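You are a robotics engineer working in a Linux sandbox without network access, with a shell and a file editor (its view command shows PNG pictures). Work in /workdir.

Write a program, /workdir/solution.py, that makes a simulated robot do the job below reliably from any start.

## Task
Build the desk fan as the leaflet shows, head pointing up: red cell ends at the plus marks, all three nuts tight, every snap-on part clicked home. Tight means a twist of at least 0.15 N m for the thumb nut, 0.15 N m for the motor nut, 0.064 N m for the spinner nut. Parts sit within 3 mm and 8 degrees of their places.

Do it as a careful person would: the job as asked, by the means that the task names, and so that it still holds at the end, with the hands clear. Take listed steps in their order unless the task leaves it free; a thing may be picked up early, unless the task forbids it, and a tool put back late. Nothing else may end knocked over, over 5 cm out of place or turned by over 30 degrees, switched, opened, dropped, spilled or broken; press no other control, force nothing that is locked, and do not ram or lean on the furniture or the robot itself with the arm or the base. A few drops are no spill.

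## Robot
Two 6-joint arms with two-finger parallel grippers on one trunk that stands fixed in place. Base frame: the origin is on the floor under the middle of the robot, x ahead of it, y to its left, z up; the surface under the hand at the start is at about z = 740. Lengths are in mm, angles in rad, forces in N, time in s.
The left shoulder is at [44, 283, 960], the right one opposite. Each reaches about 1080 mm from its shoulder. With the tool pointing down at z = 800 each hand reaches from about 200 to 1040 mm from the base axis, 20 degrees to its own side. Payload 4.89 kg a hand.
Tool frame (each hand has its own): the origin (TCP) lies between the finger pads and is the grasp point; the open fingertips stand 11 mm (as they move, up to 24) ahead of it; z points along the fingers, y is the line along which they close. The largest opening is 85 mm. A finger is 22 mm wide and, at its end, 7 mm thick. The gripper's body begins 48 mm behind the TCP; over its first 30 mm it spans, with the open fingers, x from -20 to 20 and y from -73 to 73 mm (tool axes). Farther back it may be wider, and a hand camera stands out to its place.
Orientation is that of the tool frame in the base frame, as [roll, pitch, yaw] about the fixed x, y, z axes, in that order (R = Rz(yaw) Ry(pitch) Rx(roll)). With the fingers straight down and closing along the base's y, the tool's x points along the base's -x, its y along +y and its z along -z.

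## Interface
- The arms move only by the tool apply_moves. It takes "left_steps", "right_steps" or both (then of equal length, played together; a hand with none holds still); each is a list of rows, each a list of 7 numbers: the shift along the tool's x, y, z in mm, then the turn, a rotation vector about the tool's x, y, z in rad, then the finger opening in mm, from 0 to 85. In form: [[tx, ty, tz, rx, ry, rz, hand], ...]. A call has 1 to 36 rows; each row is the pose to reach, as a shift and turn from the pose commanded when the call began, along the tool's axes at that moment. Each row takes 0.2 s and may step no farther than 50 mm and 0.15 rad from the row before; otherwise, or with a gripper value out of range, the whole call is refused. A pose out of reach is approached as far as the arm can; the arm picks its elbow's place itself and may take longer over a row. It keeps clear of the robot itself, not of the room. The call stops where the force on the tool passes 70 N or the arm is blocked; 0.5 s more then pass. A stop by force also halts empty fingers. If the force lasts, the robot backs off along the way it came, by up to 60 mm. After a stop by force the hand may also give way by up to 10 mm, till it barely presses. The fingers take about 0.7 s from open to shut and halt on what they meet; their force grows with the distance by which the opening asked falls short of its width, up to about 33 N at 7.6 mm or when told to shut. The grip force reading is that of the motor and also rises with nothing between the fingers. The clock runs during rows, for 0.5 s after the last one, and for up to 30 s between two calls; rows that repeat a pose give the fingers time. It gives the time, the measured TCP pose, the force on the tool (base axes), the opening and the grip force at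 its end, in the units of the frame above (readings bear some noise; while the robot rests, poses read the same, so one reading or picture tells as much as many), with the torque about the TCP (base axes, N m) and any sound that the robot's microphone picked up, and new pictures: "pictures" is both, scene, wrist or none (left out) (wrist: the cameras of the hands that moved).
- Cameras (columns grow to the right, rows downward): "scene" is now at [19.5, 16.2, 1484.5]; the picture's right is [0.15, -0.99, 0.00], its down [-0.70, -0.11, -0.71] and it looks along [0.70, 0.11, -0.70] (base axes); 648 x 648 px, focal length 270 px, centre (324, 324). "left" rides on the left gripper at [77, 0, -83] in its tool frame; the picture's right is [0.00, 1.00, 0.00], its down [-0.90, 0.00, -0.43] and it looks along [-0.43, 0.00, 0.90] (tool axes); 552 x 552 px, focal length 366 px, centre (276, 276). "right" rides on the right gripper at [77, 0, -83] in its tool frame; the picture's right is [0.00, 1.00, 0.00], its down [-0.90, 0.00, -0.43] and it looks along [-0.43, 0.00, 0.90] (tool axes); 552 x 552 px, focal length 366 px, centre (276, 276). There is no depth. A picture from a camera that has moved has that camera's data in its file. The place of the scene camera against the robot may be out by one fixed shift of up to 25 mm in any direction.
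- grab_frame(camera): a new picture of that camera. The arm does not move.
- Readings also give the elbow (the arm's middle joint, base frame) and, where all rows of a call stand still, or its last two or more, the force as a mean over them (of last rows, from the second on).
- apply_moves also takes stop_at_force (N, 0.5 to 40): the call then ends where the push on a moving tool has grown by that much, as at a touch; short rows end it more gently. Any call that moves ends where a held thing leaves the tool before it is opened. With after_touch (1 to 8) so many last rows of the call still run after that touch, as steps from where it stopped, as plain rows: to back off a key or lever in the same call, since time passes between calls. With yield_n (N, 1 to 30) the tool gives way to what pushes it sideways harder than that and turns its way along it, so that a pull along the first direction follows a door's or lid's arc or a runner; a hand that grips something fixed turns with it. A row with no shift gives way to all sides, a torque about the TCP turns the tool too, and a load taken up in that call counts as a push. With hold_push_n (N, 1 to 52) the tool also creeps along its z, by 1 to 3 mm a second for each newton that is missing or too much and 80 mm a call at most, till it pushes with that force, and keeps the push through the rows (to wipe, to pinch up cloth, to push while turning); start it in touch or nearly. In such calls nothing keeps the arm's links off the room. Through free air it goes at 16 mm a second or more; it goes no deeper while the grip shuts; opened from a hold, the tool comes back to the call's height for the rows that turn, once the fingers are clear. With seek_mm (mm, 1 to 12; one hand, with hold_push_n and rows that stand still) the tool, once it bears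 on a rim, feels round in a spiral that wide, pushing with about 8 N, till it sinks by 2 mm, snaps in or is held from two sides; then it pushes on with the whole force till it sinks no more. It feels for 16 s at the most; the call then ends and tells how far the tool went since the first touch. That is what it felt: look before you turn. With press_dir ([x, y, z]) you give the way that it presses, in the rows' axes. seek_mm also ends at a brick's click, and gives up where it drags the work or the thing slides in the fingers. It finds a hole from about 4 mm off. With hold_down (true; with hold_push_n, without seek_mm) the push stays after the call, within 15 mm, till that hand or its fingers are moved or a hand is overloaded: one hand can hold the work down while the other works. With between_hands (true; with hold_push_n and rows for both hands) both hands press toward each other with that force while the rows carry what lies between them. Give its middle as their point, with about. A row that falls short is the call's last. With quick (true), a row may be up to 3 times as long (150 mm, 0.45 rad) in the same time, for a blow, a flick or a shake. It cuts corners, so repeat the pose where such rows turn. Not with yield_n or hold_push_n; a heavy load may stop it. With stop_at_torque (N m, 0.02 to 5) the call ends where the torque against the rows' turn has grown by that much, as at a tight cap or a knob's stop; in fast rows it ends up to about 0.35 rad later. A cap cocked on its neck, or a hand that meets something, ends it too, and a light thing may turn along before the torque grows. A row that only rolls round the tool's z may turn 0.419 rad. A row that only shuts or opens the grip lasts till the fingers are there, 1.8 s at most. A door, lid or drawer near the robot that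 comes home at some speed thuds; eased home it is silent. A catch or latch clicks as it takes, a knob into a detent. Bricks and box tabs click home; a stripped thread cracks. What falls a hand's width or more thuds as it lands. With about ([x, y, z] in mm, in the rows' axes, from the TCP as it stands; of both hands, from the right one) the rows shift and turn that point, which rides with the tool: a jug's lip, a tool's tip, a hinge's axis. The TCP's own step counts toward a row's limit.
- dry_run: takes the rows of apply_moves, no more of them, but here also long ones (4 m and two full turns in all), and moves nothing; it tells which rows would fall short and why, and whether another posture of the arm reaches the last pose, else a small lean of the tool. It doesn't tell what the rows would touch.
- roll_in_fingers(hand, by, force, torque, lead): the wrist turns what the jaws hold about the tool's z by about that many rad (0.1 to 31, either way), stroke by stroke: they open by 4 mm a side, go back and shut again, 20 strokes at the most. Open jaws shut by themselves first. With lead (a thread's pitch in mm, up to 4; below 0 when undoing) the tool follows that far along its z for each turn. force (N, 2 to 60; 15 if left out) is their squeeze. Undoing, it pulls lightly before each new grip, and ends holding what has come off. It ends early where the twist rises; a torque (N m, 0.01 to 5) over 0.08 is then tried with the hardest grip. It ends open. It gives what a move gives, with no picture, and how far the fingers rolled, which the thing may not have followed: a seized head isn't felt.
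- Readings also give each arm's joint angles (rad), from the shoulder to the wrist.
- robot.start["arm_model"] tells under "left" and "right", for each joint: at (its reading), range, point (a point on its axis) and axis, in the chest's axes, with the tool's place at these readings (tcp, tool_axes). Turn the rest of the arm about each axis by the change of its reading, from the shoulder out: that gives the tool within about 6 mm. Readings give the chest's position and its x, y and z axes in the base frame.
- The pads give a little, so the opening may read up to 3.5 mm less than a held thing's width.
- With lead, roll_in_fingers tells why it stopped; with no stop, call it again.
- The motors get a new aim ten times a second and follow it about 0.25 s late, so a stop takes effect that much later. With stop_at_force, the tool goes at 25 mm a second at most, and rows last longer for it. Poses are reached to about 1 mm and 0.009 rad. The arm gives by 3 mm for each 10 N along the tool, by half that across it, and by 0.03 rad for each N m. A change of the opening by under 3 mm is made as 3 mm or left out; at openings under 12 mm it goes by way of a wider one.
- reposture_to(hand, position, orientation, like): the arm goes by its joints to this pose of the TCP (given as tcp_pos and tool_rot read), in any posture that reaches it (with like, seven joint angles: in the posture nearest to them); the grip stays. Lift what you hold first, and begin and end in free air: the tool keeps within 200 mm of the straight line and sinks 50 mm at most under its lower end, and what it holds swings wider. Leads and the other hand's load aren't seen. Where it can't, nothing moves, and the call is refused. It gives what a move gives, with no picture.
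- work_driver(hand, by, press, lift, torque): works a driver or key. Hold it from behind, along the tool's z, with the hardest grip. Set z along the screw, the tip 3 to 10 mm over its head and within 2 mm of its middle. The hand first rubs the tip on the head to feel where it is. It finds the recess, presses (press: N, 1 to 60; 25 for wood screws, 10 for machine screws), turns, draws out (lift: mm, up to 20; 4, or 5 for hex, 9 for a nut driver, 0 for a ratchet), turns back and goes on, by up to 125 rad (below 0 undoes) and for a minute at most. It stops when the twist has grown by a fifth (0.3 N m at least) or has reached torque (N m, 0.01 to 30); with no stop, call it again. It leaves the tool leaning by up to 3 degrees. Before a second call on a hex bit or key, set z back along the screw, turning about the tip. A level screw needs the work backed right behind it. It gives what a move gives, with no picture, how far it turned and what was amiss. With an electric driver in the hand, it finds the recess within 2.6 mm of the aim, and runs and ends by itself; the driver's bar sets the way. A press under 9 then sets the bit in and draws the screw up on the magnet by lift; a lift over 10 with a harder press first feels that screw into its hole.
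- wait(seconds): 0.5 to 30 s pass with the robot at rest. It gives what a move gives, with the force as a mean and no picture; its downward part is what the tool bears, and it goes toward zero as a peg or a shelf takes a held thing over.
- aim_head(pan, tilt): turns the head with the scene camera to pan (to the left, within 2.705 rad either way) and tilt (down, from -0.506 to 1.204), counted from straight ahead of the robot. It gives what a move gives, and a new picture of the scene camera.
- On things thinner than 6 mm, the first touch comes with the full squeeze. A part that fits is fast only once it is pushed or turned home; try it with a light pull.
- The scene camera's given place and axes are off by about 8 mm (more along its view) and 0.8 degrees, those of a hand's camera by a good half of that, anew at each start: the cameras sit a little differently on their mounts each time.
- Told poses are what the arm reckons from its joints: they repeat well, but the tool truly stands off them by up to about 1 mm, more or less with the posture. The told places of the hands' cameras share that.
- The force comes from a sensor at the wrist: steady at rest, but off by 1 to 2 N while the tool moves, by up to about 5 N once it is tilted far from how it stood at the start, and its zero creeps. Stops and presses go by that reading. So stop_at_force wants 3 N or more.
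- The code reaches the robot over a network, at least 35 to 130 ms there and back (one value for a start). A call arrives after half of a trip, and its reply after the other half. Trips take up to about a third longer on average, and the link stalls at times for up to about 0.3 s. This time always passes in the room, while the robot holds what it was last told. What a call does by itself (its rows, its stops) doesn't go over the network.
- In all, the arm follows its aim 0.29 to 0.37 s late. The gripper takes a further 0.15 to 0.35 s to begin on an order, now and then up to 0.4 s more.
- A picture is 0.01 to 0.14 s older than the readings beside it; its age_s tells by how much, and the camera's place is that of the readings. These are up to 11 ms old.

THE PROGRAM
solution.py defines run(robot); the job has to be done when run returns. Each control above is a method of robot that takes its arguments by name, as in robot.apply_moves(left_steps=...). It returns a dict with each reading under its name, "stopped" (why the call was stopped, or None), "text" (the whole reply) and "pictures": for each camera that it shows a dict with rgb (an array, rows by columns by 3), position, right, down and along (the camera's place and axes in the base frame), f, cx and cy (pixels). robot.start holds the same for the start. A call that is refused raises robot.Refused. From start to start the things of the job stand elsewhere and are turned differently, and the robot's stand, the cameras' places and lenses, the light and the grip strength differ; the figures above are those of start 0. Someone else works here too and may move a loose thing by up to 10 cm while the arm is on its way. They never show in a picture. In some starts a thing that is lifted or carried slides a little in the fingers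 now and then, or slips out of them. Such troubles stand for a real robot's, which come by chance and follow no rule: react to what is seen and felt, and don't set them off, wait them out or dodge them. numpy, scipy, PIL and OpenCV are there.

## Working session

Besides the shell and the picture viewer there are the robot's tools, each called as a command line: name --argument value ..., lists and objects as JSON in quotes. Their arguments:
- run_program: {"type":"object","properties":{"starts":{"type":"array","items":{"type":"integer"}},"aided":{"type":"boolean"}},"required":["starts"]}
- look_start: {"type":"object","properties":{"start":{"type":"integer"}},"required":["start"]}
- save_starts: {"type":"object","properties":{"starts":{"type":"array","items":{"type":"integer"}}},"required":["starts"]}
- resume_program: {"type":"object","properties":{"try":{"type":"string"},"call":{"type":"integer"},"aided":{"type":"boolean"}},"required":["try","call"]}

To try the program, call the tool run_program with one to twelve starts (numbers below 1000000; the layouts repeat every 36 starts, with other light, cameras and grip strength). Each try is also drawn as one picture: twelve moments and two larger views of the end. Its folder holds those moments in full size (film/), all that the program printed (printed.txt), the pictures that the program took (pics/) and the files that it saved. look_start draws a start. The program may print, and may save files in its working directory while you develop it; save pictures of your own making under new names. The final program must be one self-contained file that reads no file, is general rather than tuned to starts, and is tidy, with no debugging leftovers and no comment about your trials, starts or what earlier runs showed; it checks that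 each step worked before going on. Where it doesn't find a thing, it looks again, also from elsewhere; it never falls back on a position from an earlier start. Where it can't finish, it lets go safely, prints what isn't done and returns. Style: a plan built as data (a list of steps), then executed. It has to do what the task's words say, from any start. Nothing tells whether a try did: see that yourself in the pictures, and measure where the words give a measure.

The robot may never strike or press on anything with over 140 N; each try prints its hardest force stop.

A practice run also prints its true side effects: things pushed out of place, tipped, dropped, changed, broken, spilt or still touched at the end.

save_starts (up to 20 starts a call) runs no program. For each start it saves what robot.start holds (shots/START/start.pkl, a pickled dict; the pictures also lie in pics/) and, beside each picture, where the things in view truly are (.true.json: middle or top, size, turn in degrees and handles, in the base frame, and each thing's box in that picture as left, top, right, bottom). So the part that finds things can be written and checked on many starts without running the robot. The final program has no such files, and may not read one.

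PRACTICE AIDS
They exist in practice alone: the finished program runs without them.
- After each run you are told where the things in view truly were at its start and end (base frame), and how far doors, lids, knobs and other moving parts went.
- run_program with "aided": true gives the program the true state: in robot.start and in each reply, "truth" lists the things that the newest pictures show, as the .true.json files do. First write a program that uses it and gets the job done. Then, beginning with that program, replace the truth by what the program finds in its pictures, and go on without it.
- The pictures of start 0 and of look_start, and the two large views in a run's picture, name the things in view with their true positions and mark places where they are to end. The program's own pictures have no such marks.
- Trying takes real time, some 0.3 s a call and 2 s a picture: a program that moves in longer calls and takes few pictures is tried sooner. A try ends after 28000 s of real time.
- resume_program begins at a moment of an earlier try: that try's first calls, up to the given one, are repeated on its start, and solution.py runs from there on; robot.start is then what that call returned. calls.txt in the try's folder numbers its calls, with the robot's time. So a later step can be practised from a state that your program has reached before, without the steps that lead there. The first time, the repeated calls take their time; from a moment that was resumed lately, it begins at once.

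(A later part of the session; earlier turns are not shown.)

View /workdir/view/a.png

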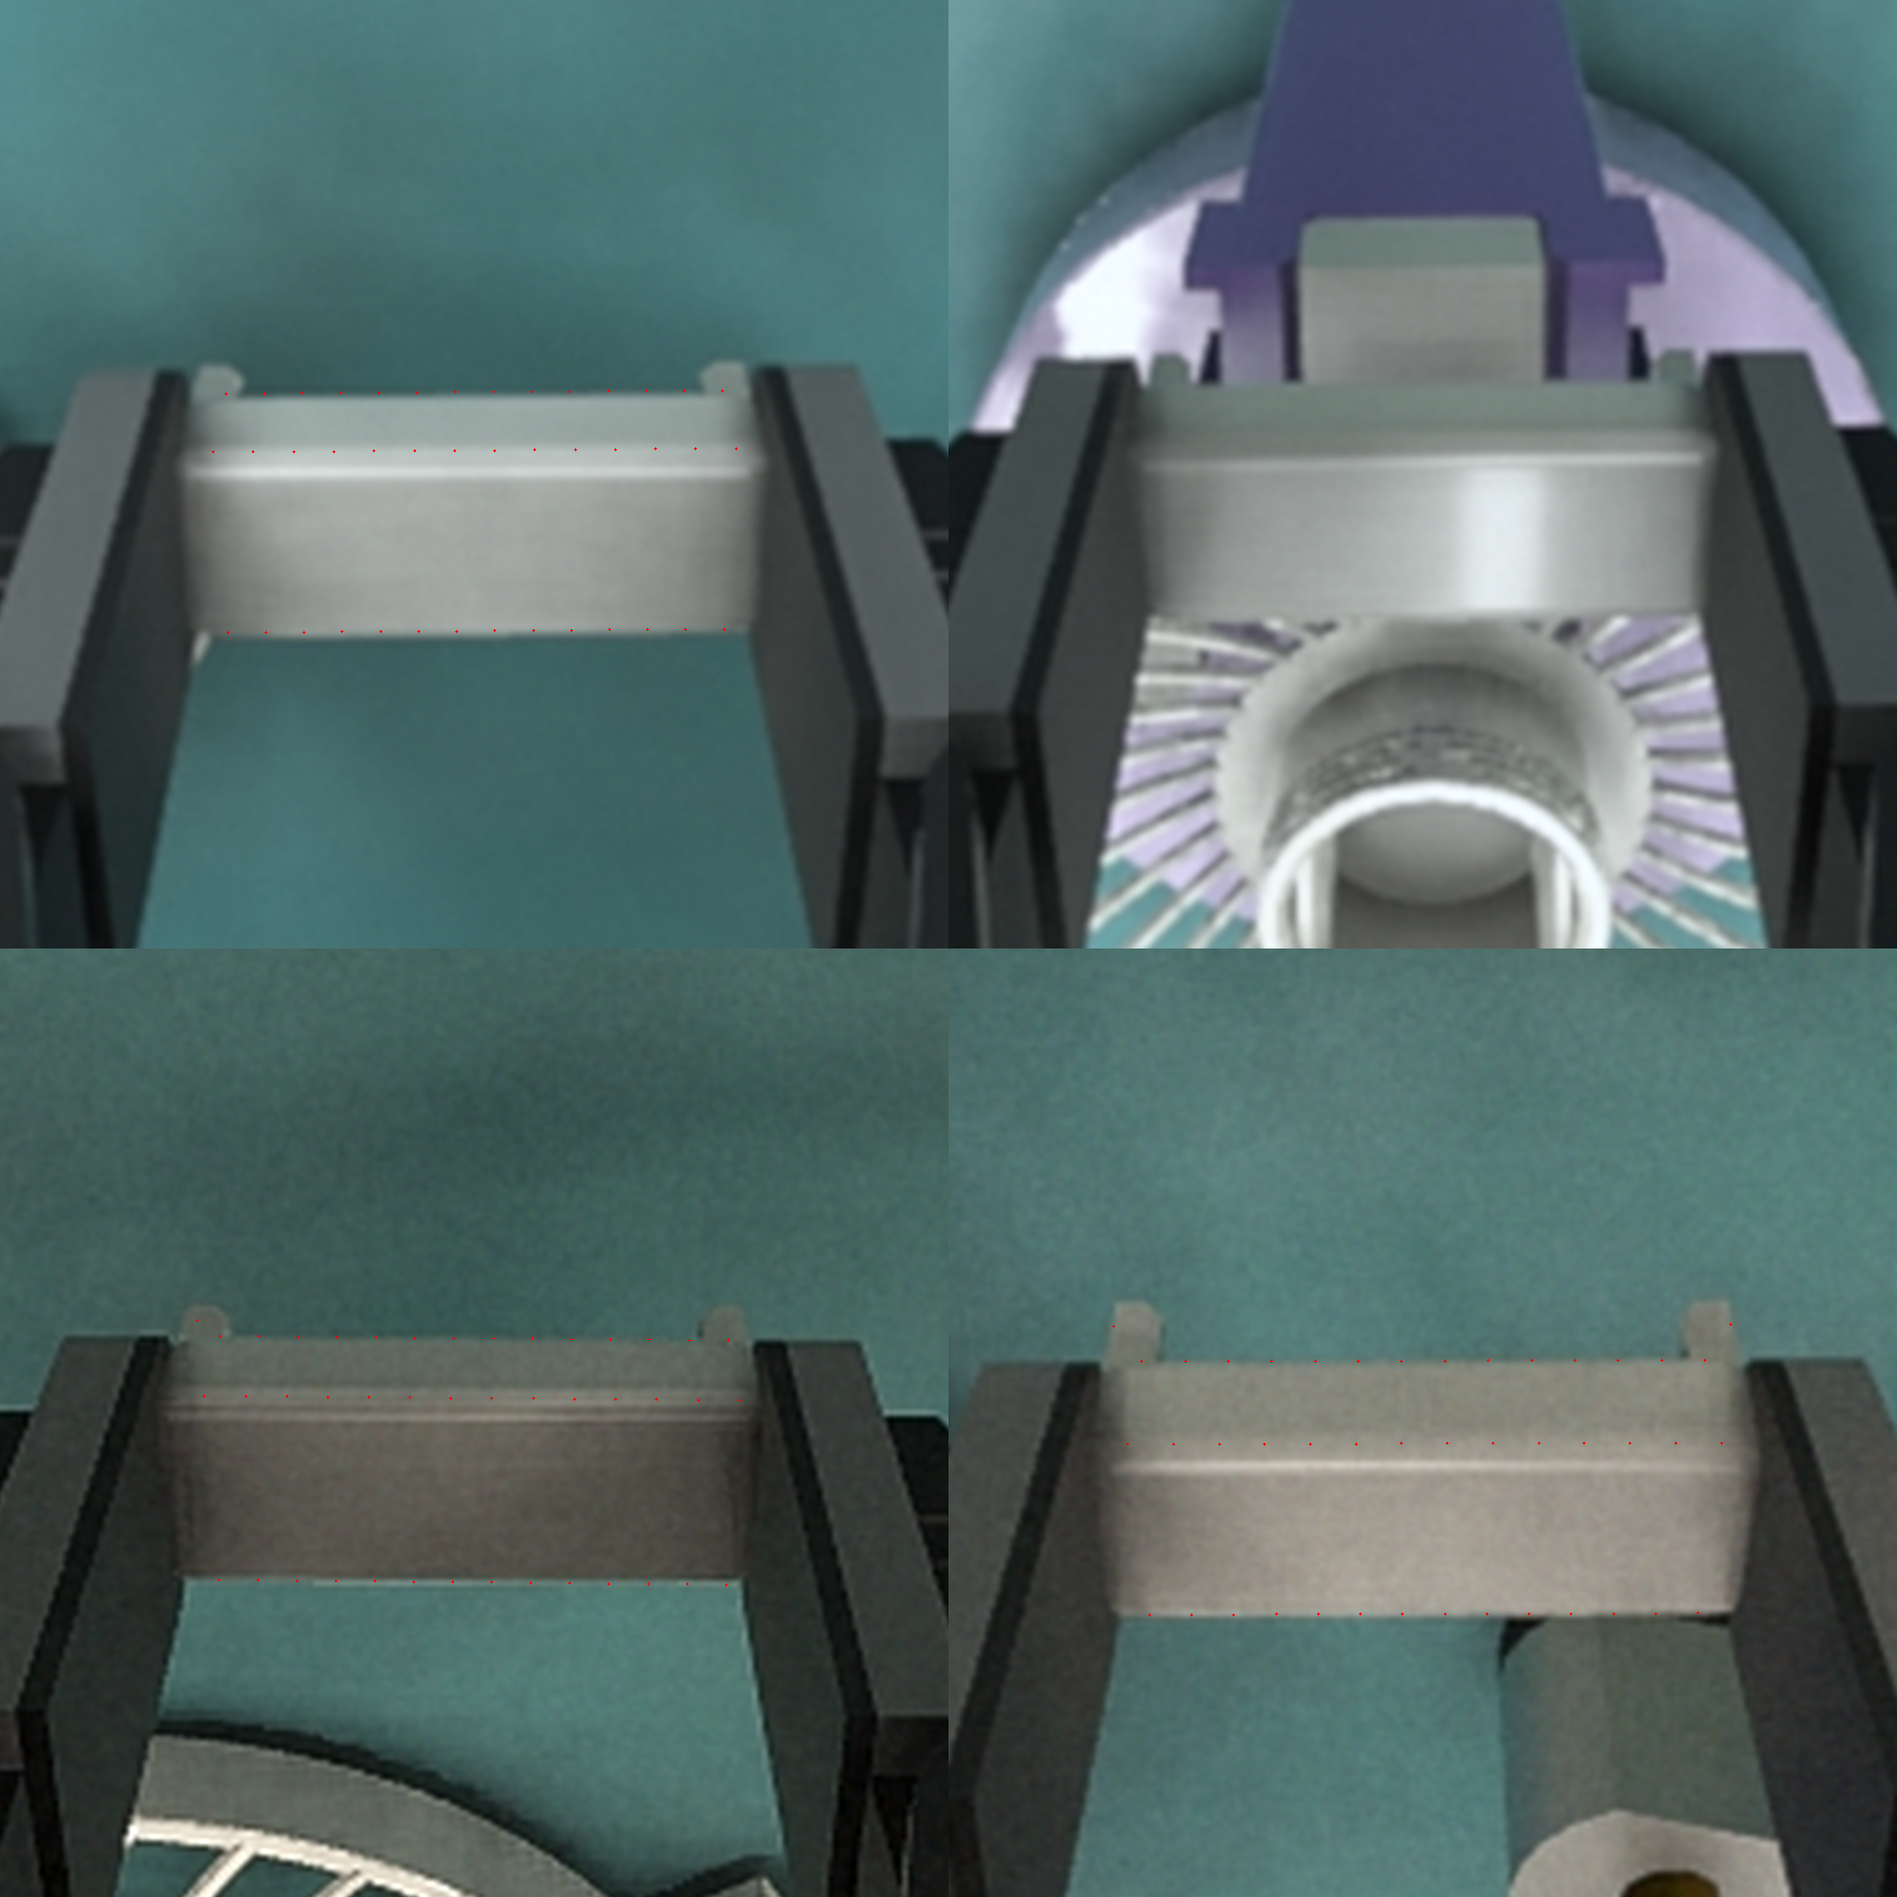

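```bash
cd /workdir && wc -l src/*.py && cat src/a_geom.py src/b_shapes.py
```

```text
   256 src/a_geom.py
   229 src/b_shapes.py
   276 src/c_fit.py
   207 src/d_arm.py
   140 src/e_kinds.py
   192 src/f_find.py
   212 src/g_room.py
   469 src/h_job.py
    73 src/i_plan.py
  2054 total
"""Builds the desk fan of the leaflet with two arms, by model-based vision and touch."""
import copy
import math
from collections import Counter
from contextlib import contextmanager
from dataclasses import dataclass
from functools import cached_property, lru_cache, reduce
from itertools import chain, islice, product

import cv2
import numpy as np
from scipy import ndimage
from scipy.spatial import cKDTree
from scipy.spatial.transform import Rotation

TABLE_Z = 740.0
HANDS = ("left", "right")
UP = np.array([0.0, 0.0, 1.0])
TURN = 2 * math.pi


# --------------------------------------------------------------------------- frames

def frame(position=(0, 0, 0), rotation=None):
    """A 4 x 4 pose."""
    pose = np.eye(4)
    pose[:3, 3] = position
    if rotation is not None:
        pose[:3, :3] = rotation
    return pose


def rot(vector):
    return cv2.Rodrigues(np.asarray(vector, float))[0]


def rotvec(matrix):
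    return Rotation.from_matrix(matrix[:3, :3]).as_rotvec()


def upright(x=0.0, y=0.0, z=0.0, yaw=0.0):
    return frame((x, y, z), rot((0, 0, yaw)))


def turned(x=0.0, y=0.0, z=0.0):
    return frame(rotation=rot((x, y, z)))


def inv(pose):
    return frame(-pose[:3, :3].T @ pose[:3, 3], pose[:3, :3].T)


def apply(pose, points):
    return np.asarray(points, float) @ pose[:3, :3].T + pose[:3, 3]


def shifted(pose, by):
    """The pose moved along the axes of the frame that it is given in."""
    return frame(pose[:3, 3] + by, pose[:3, :3])


def nudged(pose, step):
    """The pose moved and turned about its own origin, along the outer frame's axes."""
    return frame(pose[:3, 3] + step[:3], rot(step[3:]) @ pose[:3, :3])


def raised(pose, by):
    return shifted(pose, by * UP)


def levelled(pose):
    return upright(*pose[:3, 3], yaw_of(pose))


def yaw_of(pose):
    return math.atan2(pose[1, 0], pose[0, 0])


def tilt_of(pose):
    return math.acos(np.clip(pose[2, 2], -1, 1))


def wrap(angle, period=TURN):
    return (angle + period / 2) % period - period / 2


def unit(vector):
    return np.asarray(vector, float) / np.linalg.norm(vector)


def cross(a, b):
    return np.array([a[1] * b[2] - a[2] * b[1], a[2] * b[0] - a[0] * b[2], a[0] * b[1] - a[1] * b[0]])


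def gap(a, b):
    """Distance and angle between two poses."""
    return np.linalg.norm(a[:3, 3] - b[:3, 3]), np.linalg.norm(rotvec(inv(a) @ b))


# --------------------------------------------------------------------------- shapes

class Shape:
    """A thing's sharp edges and round outlines, for fitting, and its solids, for hiding and clearance."""

    def __init__(self, laid=None):
        self.laid = np.eye(4) if laid is None else laid
        self.unlaid = inv(self.laid)
        self.points, self.tangents = np.zeros((0, 3)), np.zeros((0, 3))
        self.outlines = np.zeros((0, 4))
        self.tubes, self.boxes = np.zeros((0, 6)), np.zeros((0, 6))

    def _edge(self, points, tangents):
        self.points = np.vstack([self.points, points])
        self.tangents = np.vstack([self.tangents, tangents])
        return self

    def circle(self, r, z, x=0.0, y=0.0, n=48, span=(0.0, TURN)):
        a = span[0] + (np.arange(n) + 0.5) / n * (span[1] - span[0])
        return self._edge(np.c_[x + r * np.cos(a), y + r * np.sin(a), np.full(n, z)],
                          np.c_[-np.sin(a), np.cos(a), np.zeros(n)])

    def line(self, a, b, n=8):
        a, b = np.array(a, float), np.array(b, float)
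        t = (np.arange(n)[:, None] + 1.0) / (n + 1)
        return self._edge(a + t * (b - a), np.tile(unit(b - a), (n, 1)))

    def rect(self, x0, x1, y0, y1, z, nx=8, ny=8):
        for y in (y0, y1):
            self.line((x0, y, z), (x1, y, z), nx)
        for x in (x0, x1):
            self.line((x, y0, z), (x, y1, z), ny)
        return self

    def outline(self, r, z0, z1, x=0.0, y=0.0, n=6):
        """The two sides of an upright cylinder, which depend on where it is seen from."""
        z = z0 + (np.arange(n) + 1.0) / (n + 1) * (z1 - z0)
        self.outlines = np.vstack([self.outlines, np.c_[np.full(n, x), np.full(n, y), z, np.full(n, r)]])
        return self

    def tube(self, r_in, r_out, z0, z1, x=0.0, y=0.0):
        self.tubes = np.vstack([self.tubes, [x, y, r_in, r_out, z0, z1]])
        return self

    def box(self, x0, x1, y0, y1, z0, z1):
        self.boxes = np.vstack([self.boxes, [min(x0, x1), min(y0, y1), z0, max(x0, x1), max(y0, y1), z1]])
        return self

    @cached_property
    def telling(self):
        """The shape without the edges that look the same at every turn."""
        shape = copy.copy(self)
        if np.allclose(self.laid, np.eye(4)):
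            keep = (np.abs((self.points * self.tangents)[:, :2].sum(1)) > 1e-6) | (np.abs(self.tangents[:, 2]) > 0.5)
            shape.points, shape.tangents = self.points[keep], self.tangents[keep]
            shape.outlines = self.outlines[self.outlines[:, :2].any(1)]
        return shape

    @cached_property
    def cloud(self):
        """Points all over the solids' faces and the edges."""
        step, points = max(4.5, np.abs(self.boxes).max(initial=0) / 25), [self.points]

        def along(a, b):
            return np.linspace(a, b, math.ceil((b - a) / step) + 1)

        for box in self.boxes:
            grid = np.stack(np.meshgrid(*map(along, box[:3], box[3:])), -1).reshape(-1, 3)
            points.append(grid[(grid[:, :2] == box[:2]).any(1) | (grid == box[3:]).any(1)])
        for x, y, r_in, r_out, z0, z1 in self.tubes:
            for r in along(r_in, r_out):
                a = np.linspace(0, TURN, math.ceil(TURN * r / step) + 5)[1:]
                points += [np.c_[x + r * np.cos(a), y + r * np.sin(a), np.full(len(a), z)]
                           for z in (along(z0, z1) if r == r_out else (z1,))]
        return apply(self.laid, np.vstack(points))

    @cached_property
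    def extent(self):
        return self.cloud.min(0), self.cloud.max(0)

    def edges(self, eye):
        """Edge points and their directions as seen from the eye (all in the thing's own frame)."""
        eye = apply(self.unlaid, eye)
        points, tangents = [self.points], [self.tangents]
        if len(self.outlines):
            centre, r = self.outlines[:, :3], self.outlines[:, 3]
            towards = eye[:2] - centre[:, :2]
            heading = np.arctan2(towards[:, 1], towards[:, 0])
            spread = np.arccos(np.clip(r / np.maximum(np.hypot(*towards.T), 1e-6), 0, 1))
            for a in (heading + spread, heading - spread):
                points.append(centre + np.c_[r * np.cos(a), r * np.sin(a), 0 * a])
                tangents.append(np.tile(UP, (len(a), 1)))
        return apply(self.laid, np.vstack(points)), np.vstack(tangents) @ self.laid[:3, :3].T

    def hides(self, points, eye, grow):
        """Which points the solids, grown by so much, hide from the eye."""
        points = apply(self.unlaid, points)
        ray = apply(self.unlaid, eye) - points
        ray[np.abs(ray) < 1e-9] = 1e-9
        hidden = np.zeros(len(points), bool)
        if len(self.boxes):
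            a = (self.boxes[:, None, :3] - grow - points) / ray
            b = (self.boxes[:, None, 3:] + grow - points) / ray
            enter, leave = np.minimum(a, b).max(2), np.maximum(a, b).min(2)
            hidden |= (np.maximum(enter, 0) < np.minimum(leave, 1)).any(0)
        if len(self.tubes):
            x, y, r_in, r_out, z0, z1 = self.tubes.T[:, :, None]
            px, py = points[:, 0] - x, points[:, 1] - y
            flat = ray[:, 0] ** 2 + ray[:, 1] ** 2
            nearest = -(px * ray[:, 0] + py * ray[:, 1]) / flat
            miss = px ** 2 + py ** 2 - nearest ** 2 * flat
            outer = np.sqrt(np.maximum((r_out + grow) ** 2 - miss, 0) / flat)
            bore = np.where(r_in > 0, np.maximum(r_in - grow, 0), 0)
            inner = np.sqrt(np.maximum(bore ** 2 - miss, 0) / flat)
            a, b = (z0 - grow - points[:, 2]) / ray[:, 2], (z1 + grow - points[:, 2]) / ray[:, 2]
            enter = np.maximum(np.maximum(np.minimum(a, b), nearest - outer), 0)
            leave = np.minimum(np.minimum(np.maximum(a, b), nearest + outer), 1)
            hidden |= ((enter < leave) & ((enter < nearest - inner) | (leave > nearest + inner))).any(0)
        return hidden

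    def distance(self, points):
        """How far each point is from the solids; negative inside."""
        points = apply(self.unlaid, points)
        best = np.full(len(points), np.inf)
        if len(self.boxes):
            q = np.maximum(self.boxes[:, None, :3] - points, points - self.boxes[:, None, 3:])
            best = np.minimum(best, (np.linalg.norm(np.maximum(q, 0), axis=2) + np.minimum(q.max(2), 0)).min(0))
        if len(self.tubes):
            x, y, r_in, r_out, z0, z1 = self.tubes.T[:, :, None]
            r = np.hypot(points[:, 0] - x, points[:, 1] - y)
            a = np.maximum(np.where(r_in > 0, r_in - r, -np.inf), r - r_out)
            b = np.maximum(z0 - points[:, 2], points[:, 2] - z1)
            outside = np.hypot(np.maximum(a, 0), np.maximum(b, 0))
            best = np.minimum(best, (outside + np.minimum(np.maximum(a, b), 0)).min(0))
        return best


class Group:
    """Shapes at fixed poses, which are fitted as one."""

    def __init__(self, members):
        self.members = list(members)

    @property
    def telling(self):
        return Group((shape if math.hypot(*pose[:2, 3]) > 5 else shape.telling, pose) for shape, pose in self.members)

    def edges(self, eye):
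        parts = [(pose, *shape.edges(apply(inv(pose), eye))) for shape, pose in self.members]
        return (np.vstack([apply(pose, points) for pose, points, _ in parts]),
                np.vstack([tangents @ pose[:3, :3].T for pose, _, tangents in parts]))

    def hides(self, points, eye, grow):
        hidden = np.zeros(len(points), bool)
        for shape, pose in self.members:
            hidden[~hidden] = shape.hides(apply(inv(pose), points[~hidden]), apply(inv(pose), eye), grow)
        return hidden

# Each part's frame stands in the middle of its underside, z up. In the base's frame the ballast
# lies towards +y and the knob towards -y.

SIDES = (1, -1)


def base_shape():
    s = Shape().tube(67, 70, 0, 29.6).tube(0, 70, 0, 6).tube(0, 9.7, 0, 47.1).tube(0, 4, 0, 65)
    s.circle(70, 29.6, n=90).circle(68.1, 29.6, n=90).circle(70, 2.2, n=60)
    s.outline(9.65, 8, 47).outline(3.95, 47, 62).circle(9.65, 47.1, n=24)
    s.circle(18.9, 13.7, 0, 42, 36).circle(16.7, 12.2, 0, 42, 24).tube(16.6, 18.85, 0, 13.5, 0, 42)
    s.rect(-22.6, 22.6, -57.65, -28.35, 15.8).rect(-21.4, 21.4, -56.45, -29.55, 15.8, 4, 4)
    for g in SIDES:
        s.rect(g * 37 - 11.75, g * 37 + 11.75, -35.3, 35.3, 13, 5, 14)
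        s.rect(g * 37 - 10.45, g * 37 + 10.45, -34.05, 34.05, 13, 3, 7)
        s.box(g * 25.3, g * 26.8, -35.3, 35.3, 0, 12.7).box(g * 47.2, g * 48.7, -35.3, 35.3, 0, 12.7)
        for a in SIDES:
            for b in SIDES:
                s.line((g * 37 + a * 1.1, 24 + b, 6), (g * 37 + a * 1.1, 24 + 6 * b, 6), 3)
                s.line((g * 37 + b, 24 + a * 1.1, 6), (g * 37 + 6 * b, 24 + a * 1.1, 6), 3)
    return s


def ballast_shape():
    s = Shape().tube(0, 16, 0, 19).tube(0, 15, 0, 20)
    return s.circle(15, 20).circle(16, 19).outline(16, 0, 19).circle(16, 0.8, n=24)


def cell_shape():
    """It lies along x, the red end towards +x."""
    s = Shape(frame((0, 0, 9), rot((0, math.pi / 2, 0)))).tube(0, 9.1, -32.3, 32.3)
    return s.circle(8.9, -32.2, n=24).circle(8.9, 32.2, n=24).circle(9.1, 23.3, n=24).outline(9.15, -32, 32, n=16)


def board_shape():
    s = Shape().box(-20, 20, -12, 12, 0, 1.4).tube(0, 7.5, 0, 11.3).tube(0, 3, 0, 31).box(-18, -12, -2, 8, 0, 6.5)
    s.rect(-20.1, 20.1, -12.05, 12.05, 1.3, 12, 8).rect(-18, -12, -2, 8, 6.5, 3, 4)
    return s.circle(7.5, 11.3, n=24).outline(7.5, 2, 11, n=4).outline(2.95, 13, 30, n=8).circle(2.2, 31, n=10)


def deck_shape():
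    s = Shape().tube(10.7, 69.5, 4, 7).tube(64, 66.5, 0, 4).tube(10.7, 21.9, 4, 16)
    s.circle(69.5, 7, n=90).circle(10.67, 16).circle(21.9, 16).circle(5.36, 7, 0, -43, n=24)
    for g in SIDES:
        s.box(-12, 12, g * 15.5, g * 18.5, 16, 20.5)
    return s


def knob_shape():
    """Its mark points towards -y."""
    s = Shape().tube(0, 12, 0, 12.6).tube(0, 11, 0, 13.7)
    s.circle(11.05, 13.7, n=32).circle(12, 12.6, n=32).circle(12, 0.2, n=32).outline(12, 0, 9)
    return s.rect(-1.3, 1.3, -11, -1, 13.7, 1, 8)


def yoke_shape():
    s = Shape().box(-94, 94, -14.8, 14.8, 0, 7.4).circle(4.8, 7.4, n=20)
    for g in SIDES:
        s.line((-78, g * 14.8, 7.4), (78, g * 14.8, 7.4), 24).box(g * 78, g * 94, -16.5, 16.5, 0, 71)
        s.line((g * 94, -10.5, 71), (g * 94, 10.5, 71), 6).line((g * 78, -10.5, 71), (g * 78, 10.5, 71), 6)
        for e in SIDES:
            s.box(g * 78, g * 94, e * 10.5, e * 17, 71, 80.3).box(g * 78, g * 94, e * 12, e * 17, 71, 81.8)
            s.box(g * 78, g * 94, e * 17, e * 20, 71, 79)
            s.line((g * 78, e * 12, 81.8), (g * 94, e * 12, 81.8), 5)
            s.line((g * 81, e * 17, 81.8), (g * 91, e * 17, 81.8), 4)
            for x in (78.1, 94):
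                s.line((g * x, e * 16.5, 8), (g * x, e * 16.5, 67), 10)
                s.line((g * x, e * 12, 81.8), (g * x, e * 20, 81.8), 3)
    return s


def thumb_nut_shape():
    s = Shape().tube(4.3, 14.7, 5.5, 16.1).tube(4.3, 8.8, 0, 5.5)
    return s.circle(14.7, 16.1).circle(4.33, 16.1, n=20).circle(14.7, 5.5).outline(14.8, 5.5, 16)


def lug(s, side, bottom, top):
    s.box(-9, 9, side * 74, side * 91, bottom, top).circle(3.42, top, 0, side * 83.15, n=16)
    s.line((-9, side * 91.1, top), (9, side * 91.1, top), 6)
    for e in SIDES:
        s.line((e * 9, side * 75, top), (e * 9, side * 91, top), 6)


def motor_guard_shape():
    s = Shape().tube(72.2, 75.1, 32.4, 58).tube(17, 19.8, 0, 24.2).tube(0, 27, 0, 3)
    s.circle(75.15, 58, n=90).circle(72.2, 32.4, n=60).circle(19.85, 24.2, n=32).circle(17.75, 24.2, n=32)
    s.circle(27, 3.1, n=32)
    for r0, r1, z0, z1 in ((27, 42, 0, 7), (42, 55, 6, 15), (55, 66, 14, 24), (66, 73, 23, 32)):
        s.tube(r0, r1, z0, z1)
    for g in SIDES:
        lug(s, g, 50, 58)
        s.box(g * 74, g * 93.3, -10.1, 10.1, 37.5, 48.2).line((g * 93.3, -10, 48.2), (g * 93.3, 10, 48.2), 6)
        for e in SIDES:
            s.line((g * 78, e * 10.1, 48.2), (g * 93, e * 10.1, 48.2), 5)
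    return s


def cap_shape():
    s = Shape().box(-7.5, 7.5, -20.2, 20.2, 9, 15.7)
    s.rect(-7.75, 7.75, -20.4, 20.4, 15.9, 5, 14).rect(-7.75, 7.75, -20.4, 20.4, 8.8, 5, 14)
    for g in SIDES:
        s.box(-4.6, 4.6, g * 17.5, g * 20.6, 0, 9).line((-4.6, g * 20.6, 0), (4.6, g * 20.6, 0), 4)
        for e in SIDES:
            s.line((e * 4.6, g * 20.6, 0), (e * 4.6, g * 20.6, 8), 3)
    return s


def motor_shape():
    """Its flats face along y."""
    half, x = math.asin(12 / 16), math.sqrt(16 ** 2 - 12 ** 2)
    s = Shape().box(-x, x, -12, 12, 0, 29.8).box(-13.8, 13.8, -8, 8, 0, 29.8).box(-15.5, 15.5, -4, 4, 0, 29.8)
    s.tube(0, 5, 0, 33.6).tube(0, 3, 0, 67.8).circle(5, 33.6, n=16).outline(3, 37, 66, n=12).circle(2.2, 67.8, n=10)
    for z in (29.8, 4.7):
        for g in SIDES:
            middle = 0 if g > 0 else math.pi
            s.circle(16, z, n=10, span=(middle - half, middle + half)).line((-x, g * 12.05, z), (x, g * 12.05, z))
    return s


def motor_nut_shape():
    s = Shape().tube(9, 24.1, 14.3, 16.8).tube(20.5, 24.3, 0, 14.3)
    return s.circle(24.1, 16.8).circle(9.05, 16.8, n=32).circle(24.45, 0).outline(24.5, 0, 14)


BLADE = np.array([(15.6, -6.9, 1.9), (33.7, -16.2, 1.9), (47.3, -18.6, 1.9), (59.3, -11.3, 1.9), (65.1, 2.6, 3.8),
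                  (65.3, 15.1, 6.7), (61.8, 25.7, 9.2), (55.8, 33.7, 11.3), (47.3, 37.4, 13.5), (39.3, 32.1, 13.4),
                  (31.1, 20.6, 13.4), (21.4, 11.0, 13.4), (15.4, 7.2, 13.4)])


def rotor_shape():
    s = Shape().tube(3.4, 14, 0, 21.6).tube(14, 66, 0, 1.9).circle(14, 21.6, n=32).circle(3.45, 21.6, n=16)
    for k in range(5):
        corners = BLADE @ rot((0, 0, k * TURN / 5)).T
        for a, b in zip(corners, corners[1:]):
            s.line(a, b, 2)
    return s


def spinner_nut_shape():
    s = Shape().tube(0, 12.6, 0, 11.8).tube(0, 9, 0, 14.8).tube(0, 4, 0, 16.5)
    return s.circle(12.7, 11.8, n=40).circle(12.7, 0, n=40).outline(12.8, 0, 12)


def domed_guard_shape():
    s = Shape().tube(72, 75.1, 4.1, 15.7).tube(69.5, 71.7, 0, 4.1).tube(15.4, 18.4, 29, 37.3).tube(0, 22, 26, 29.1)
    s.circle(75.1, 15.7, n=90).circle(75.1, 4.1, n=90).circle(22, 29.1, n=32)
    s.circle(18.43, 37.3, n=32).circle(15.4, 37.3, n=32).circle(15.4, 29.3, n=32)
    for r0, r1, z0, z1 in ((22, 45, 24, 28), (45, 60, 19, 24), (60, 70, 14, 18)):
        s.tube(r0, r1, z0, z1)
    for g in SIDES:
        lug(s, g, 4.1, 7.9)
    return s


def pin_shape():
    s = Shape().tube(0, 6.5, 11.5, 21.6).tube(0, 2.75, 0, 11.5)
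    return s.circle(6.47, 21.6, n=24).circle(6.47, 11.5, n=24).outline(6.47, 11.5, 21.6).outline(2.75, 1, 11)


def plug_shape():
    s = Shape().tube(0, 19.1, 8.5, 15.2).tube(0, 17.6, 8.5, 16.8).tube(0, 15, 0, 8.5)
    s.circle(11.1, 16.8, n=32).circle(17.6, 16.8).circle(19.1, 15.2).circle(19.1, 8.55)
    return s.outline(19.1, 8.5, 15.2, n=3).circle(14.9, 0.5)


def tray_shape():
    s = Shape().box(-51.5, 51.5, -41.3, 41.3, 0, 8).rect(-51.5, 51.5, -41.3, 41.3, 8, 20, 16)
    s.rect(-51.5, 51.5, -41.3, 41.3, 0, 10, 8)
    for x in (-34, 4.5):
        s.rect(x - 10, x + 10, -34, 34, 12, 3, 10)
        for g in SIDES:
            s.box(x + g * 9.8, x + g * 11.5, -35, 35, 0, 12)
    for g in SIDES:
        s.tube(3.2, 6.6, 0, 21, 38.3, g * 22).circle(6.6, 21, 38.3, g * 22, 12).circle(3.2, 21, 38.3, g * 22, 12)
    return s


def leaflet_shape():
    """Its frame lies in the middle of its lower edge; it leans back towards +x."""
    return Shape(turned(y=math.pi / 6)).box(0, 200, -215, 215, 0, 310).line((0, -215, 0), (0, 215, 0), 60)


def tip_of(opening):
    """How far the fingertips stand ahead of the TCP."""
    return math.sqrt(57.49 ** 2 - (opening / 2 - 5.5) ** 2) - 33.0


def finger_shape(opening):
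    """The gripper in the tool frame, as its own camera sees it."""
    tip, s = tip_of(opening), Shape().box(-25, 25, -45, 45, -140, -48)
    for g in SIDES:
        inner, outer = g * (opening / 2 + 0.1), g * (opening / 2 + 6.75)
        s.box(-11, 11, inner, outer, tip - 37.3, tip - 2).box(-9, 9, inner, outer, tip - 3, tip)
        s.box(-7, 7, inner, outer + g * 6, tip - 45, tip - 5)
        s.box(-19, 19, inner + g * 1.5, outer + g * 8, tip - 80, tip - 39)
        s.box(-14, 14, outer, outer + g * 26, tip - 90, tip - 44)
    return s


@lru_cache(maxsize=None)
def hand_shapes(opening):
    """The finger pads, and the rest of the gripper with its camera, in the tool frame."""
    tip, half, pads, body = tip_of(opening), opening / 2, Shape(), Shape()
    body.box(-20, 20, -24, 24, -70, -48).box(-20, 20, -42, 42, -100, -62).box(-56, 100, -25, 25, -121, -81)
    body.tube(0, 42, -170, -85)
    root, knee = (half + 7.5, tip - 46), (half + 25.5, tip - 51)
    links = ((19.5, root, (13, -82), 4), (14, root, knee, 3), (14, knee, (min(55 + half / 3, 66), -63 - half / 1.8), 4))
    for g in SIDES:
        for x, short in ((5.5, 0), (9, 1.3), (11, 4)):
            pads.box(-x, x, g * half, g * (half + 6.75), tip - 37.3, tip - short)
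        body.box(-7, 7, g * (half + 6), g * (half + 13), tip - 45, tip - 5)
        for x, a, b, n in links:
            for y, z in np.linspace(a, b, n):
                body.box(-x, x, g * (y - 6), g * (y + 6), z - 6, z + 6)
    return pads, body


def pad_shape(opening):
    """The edges of the finger pads that stand out in the hand's picture."""
    tip, s = tip_of(opening), Shape()
    for g in SIDES:
        inner, outer = g * (opening / 2 + 0.1), g * (opening / 2 + 6.75)
        s.line((-11, inner, tip - 37), (-11, inner, tip - 5), 12).line((-6, inner, tip), (6, inner, tip), 6)
        s.line((10.4, inner, tip - 2.4), (10.4, outer, tip - 2.4), 5)
        s.line((11, inner + g * 1.4, tip - 37.3), (11, outer, tip - 37.3), 4)
        s.line((11, outer, tip - 37), (11, outer, tip - 5), 12)
    return s
```

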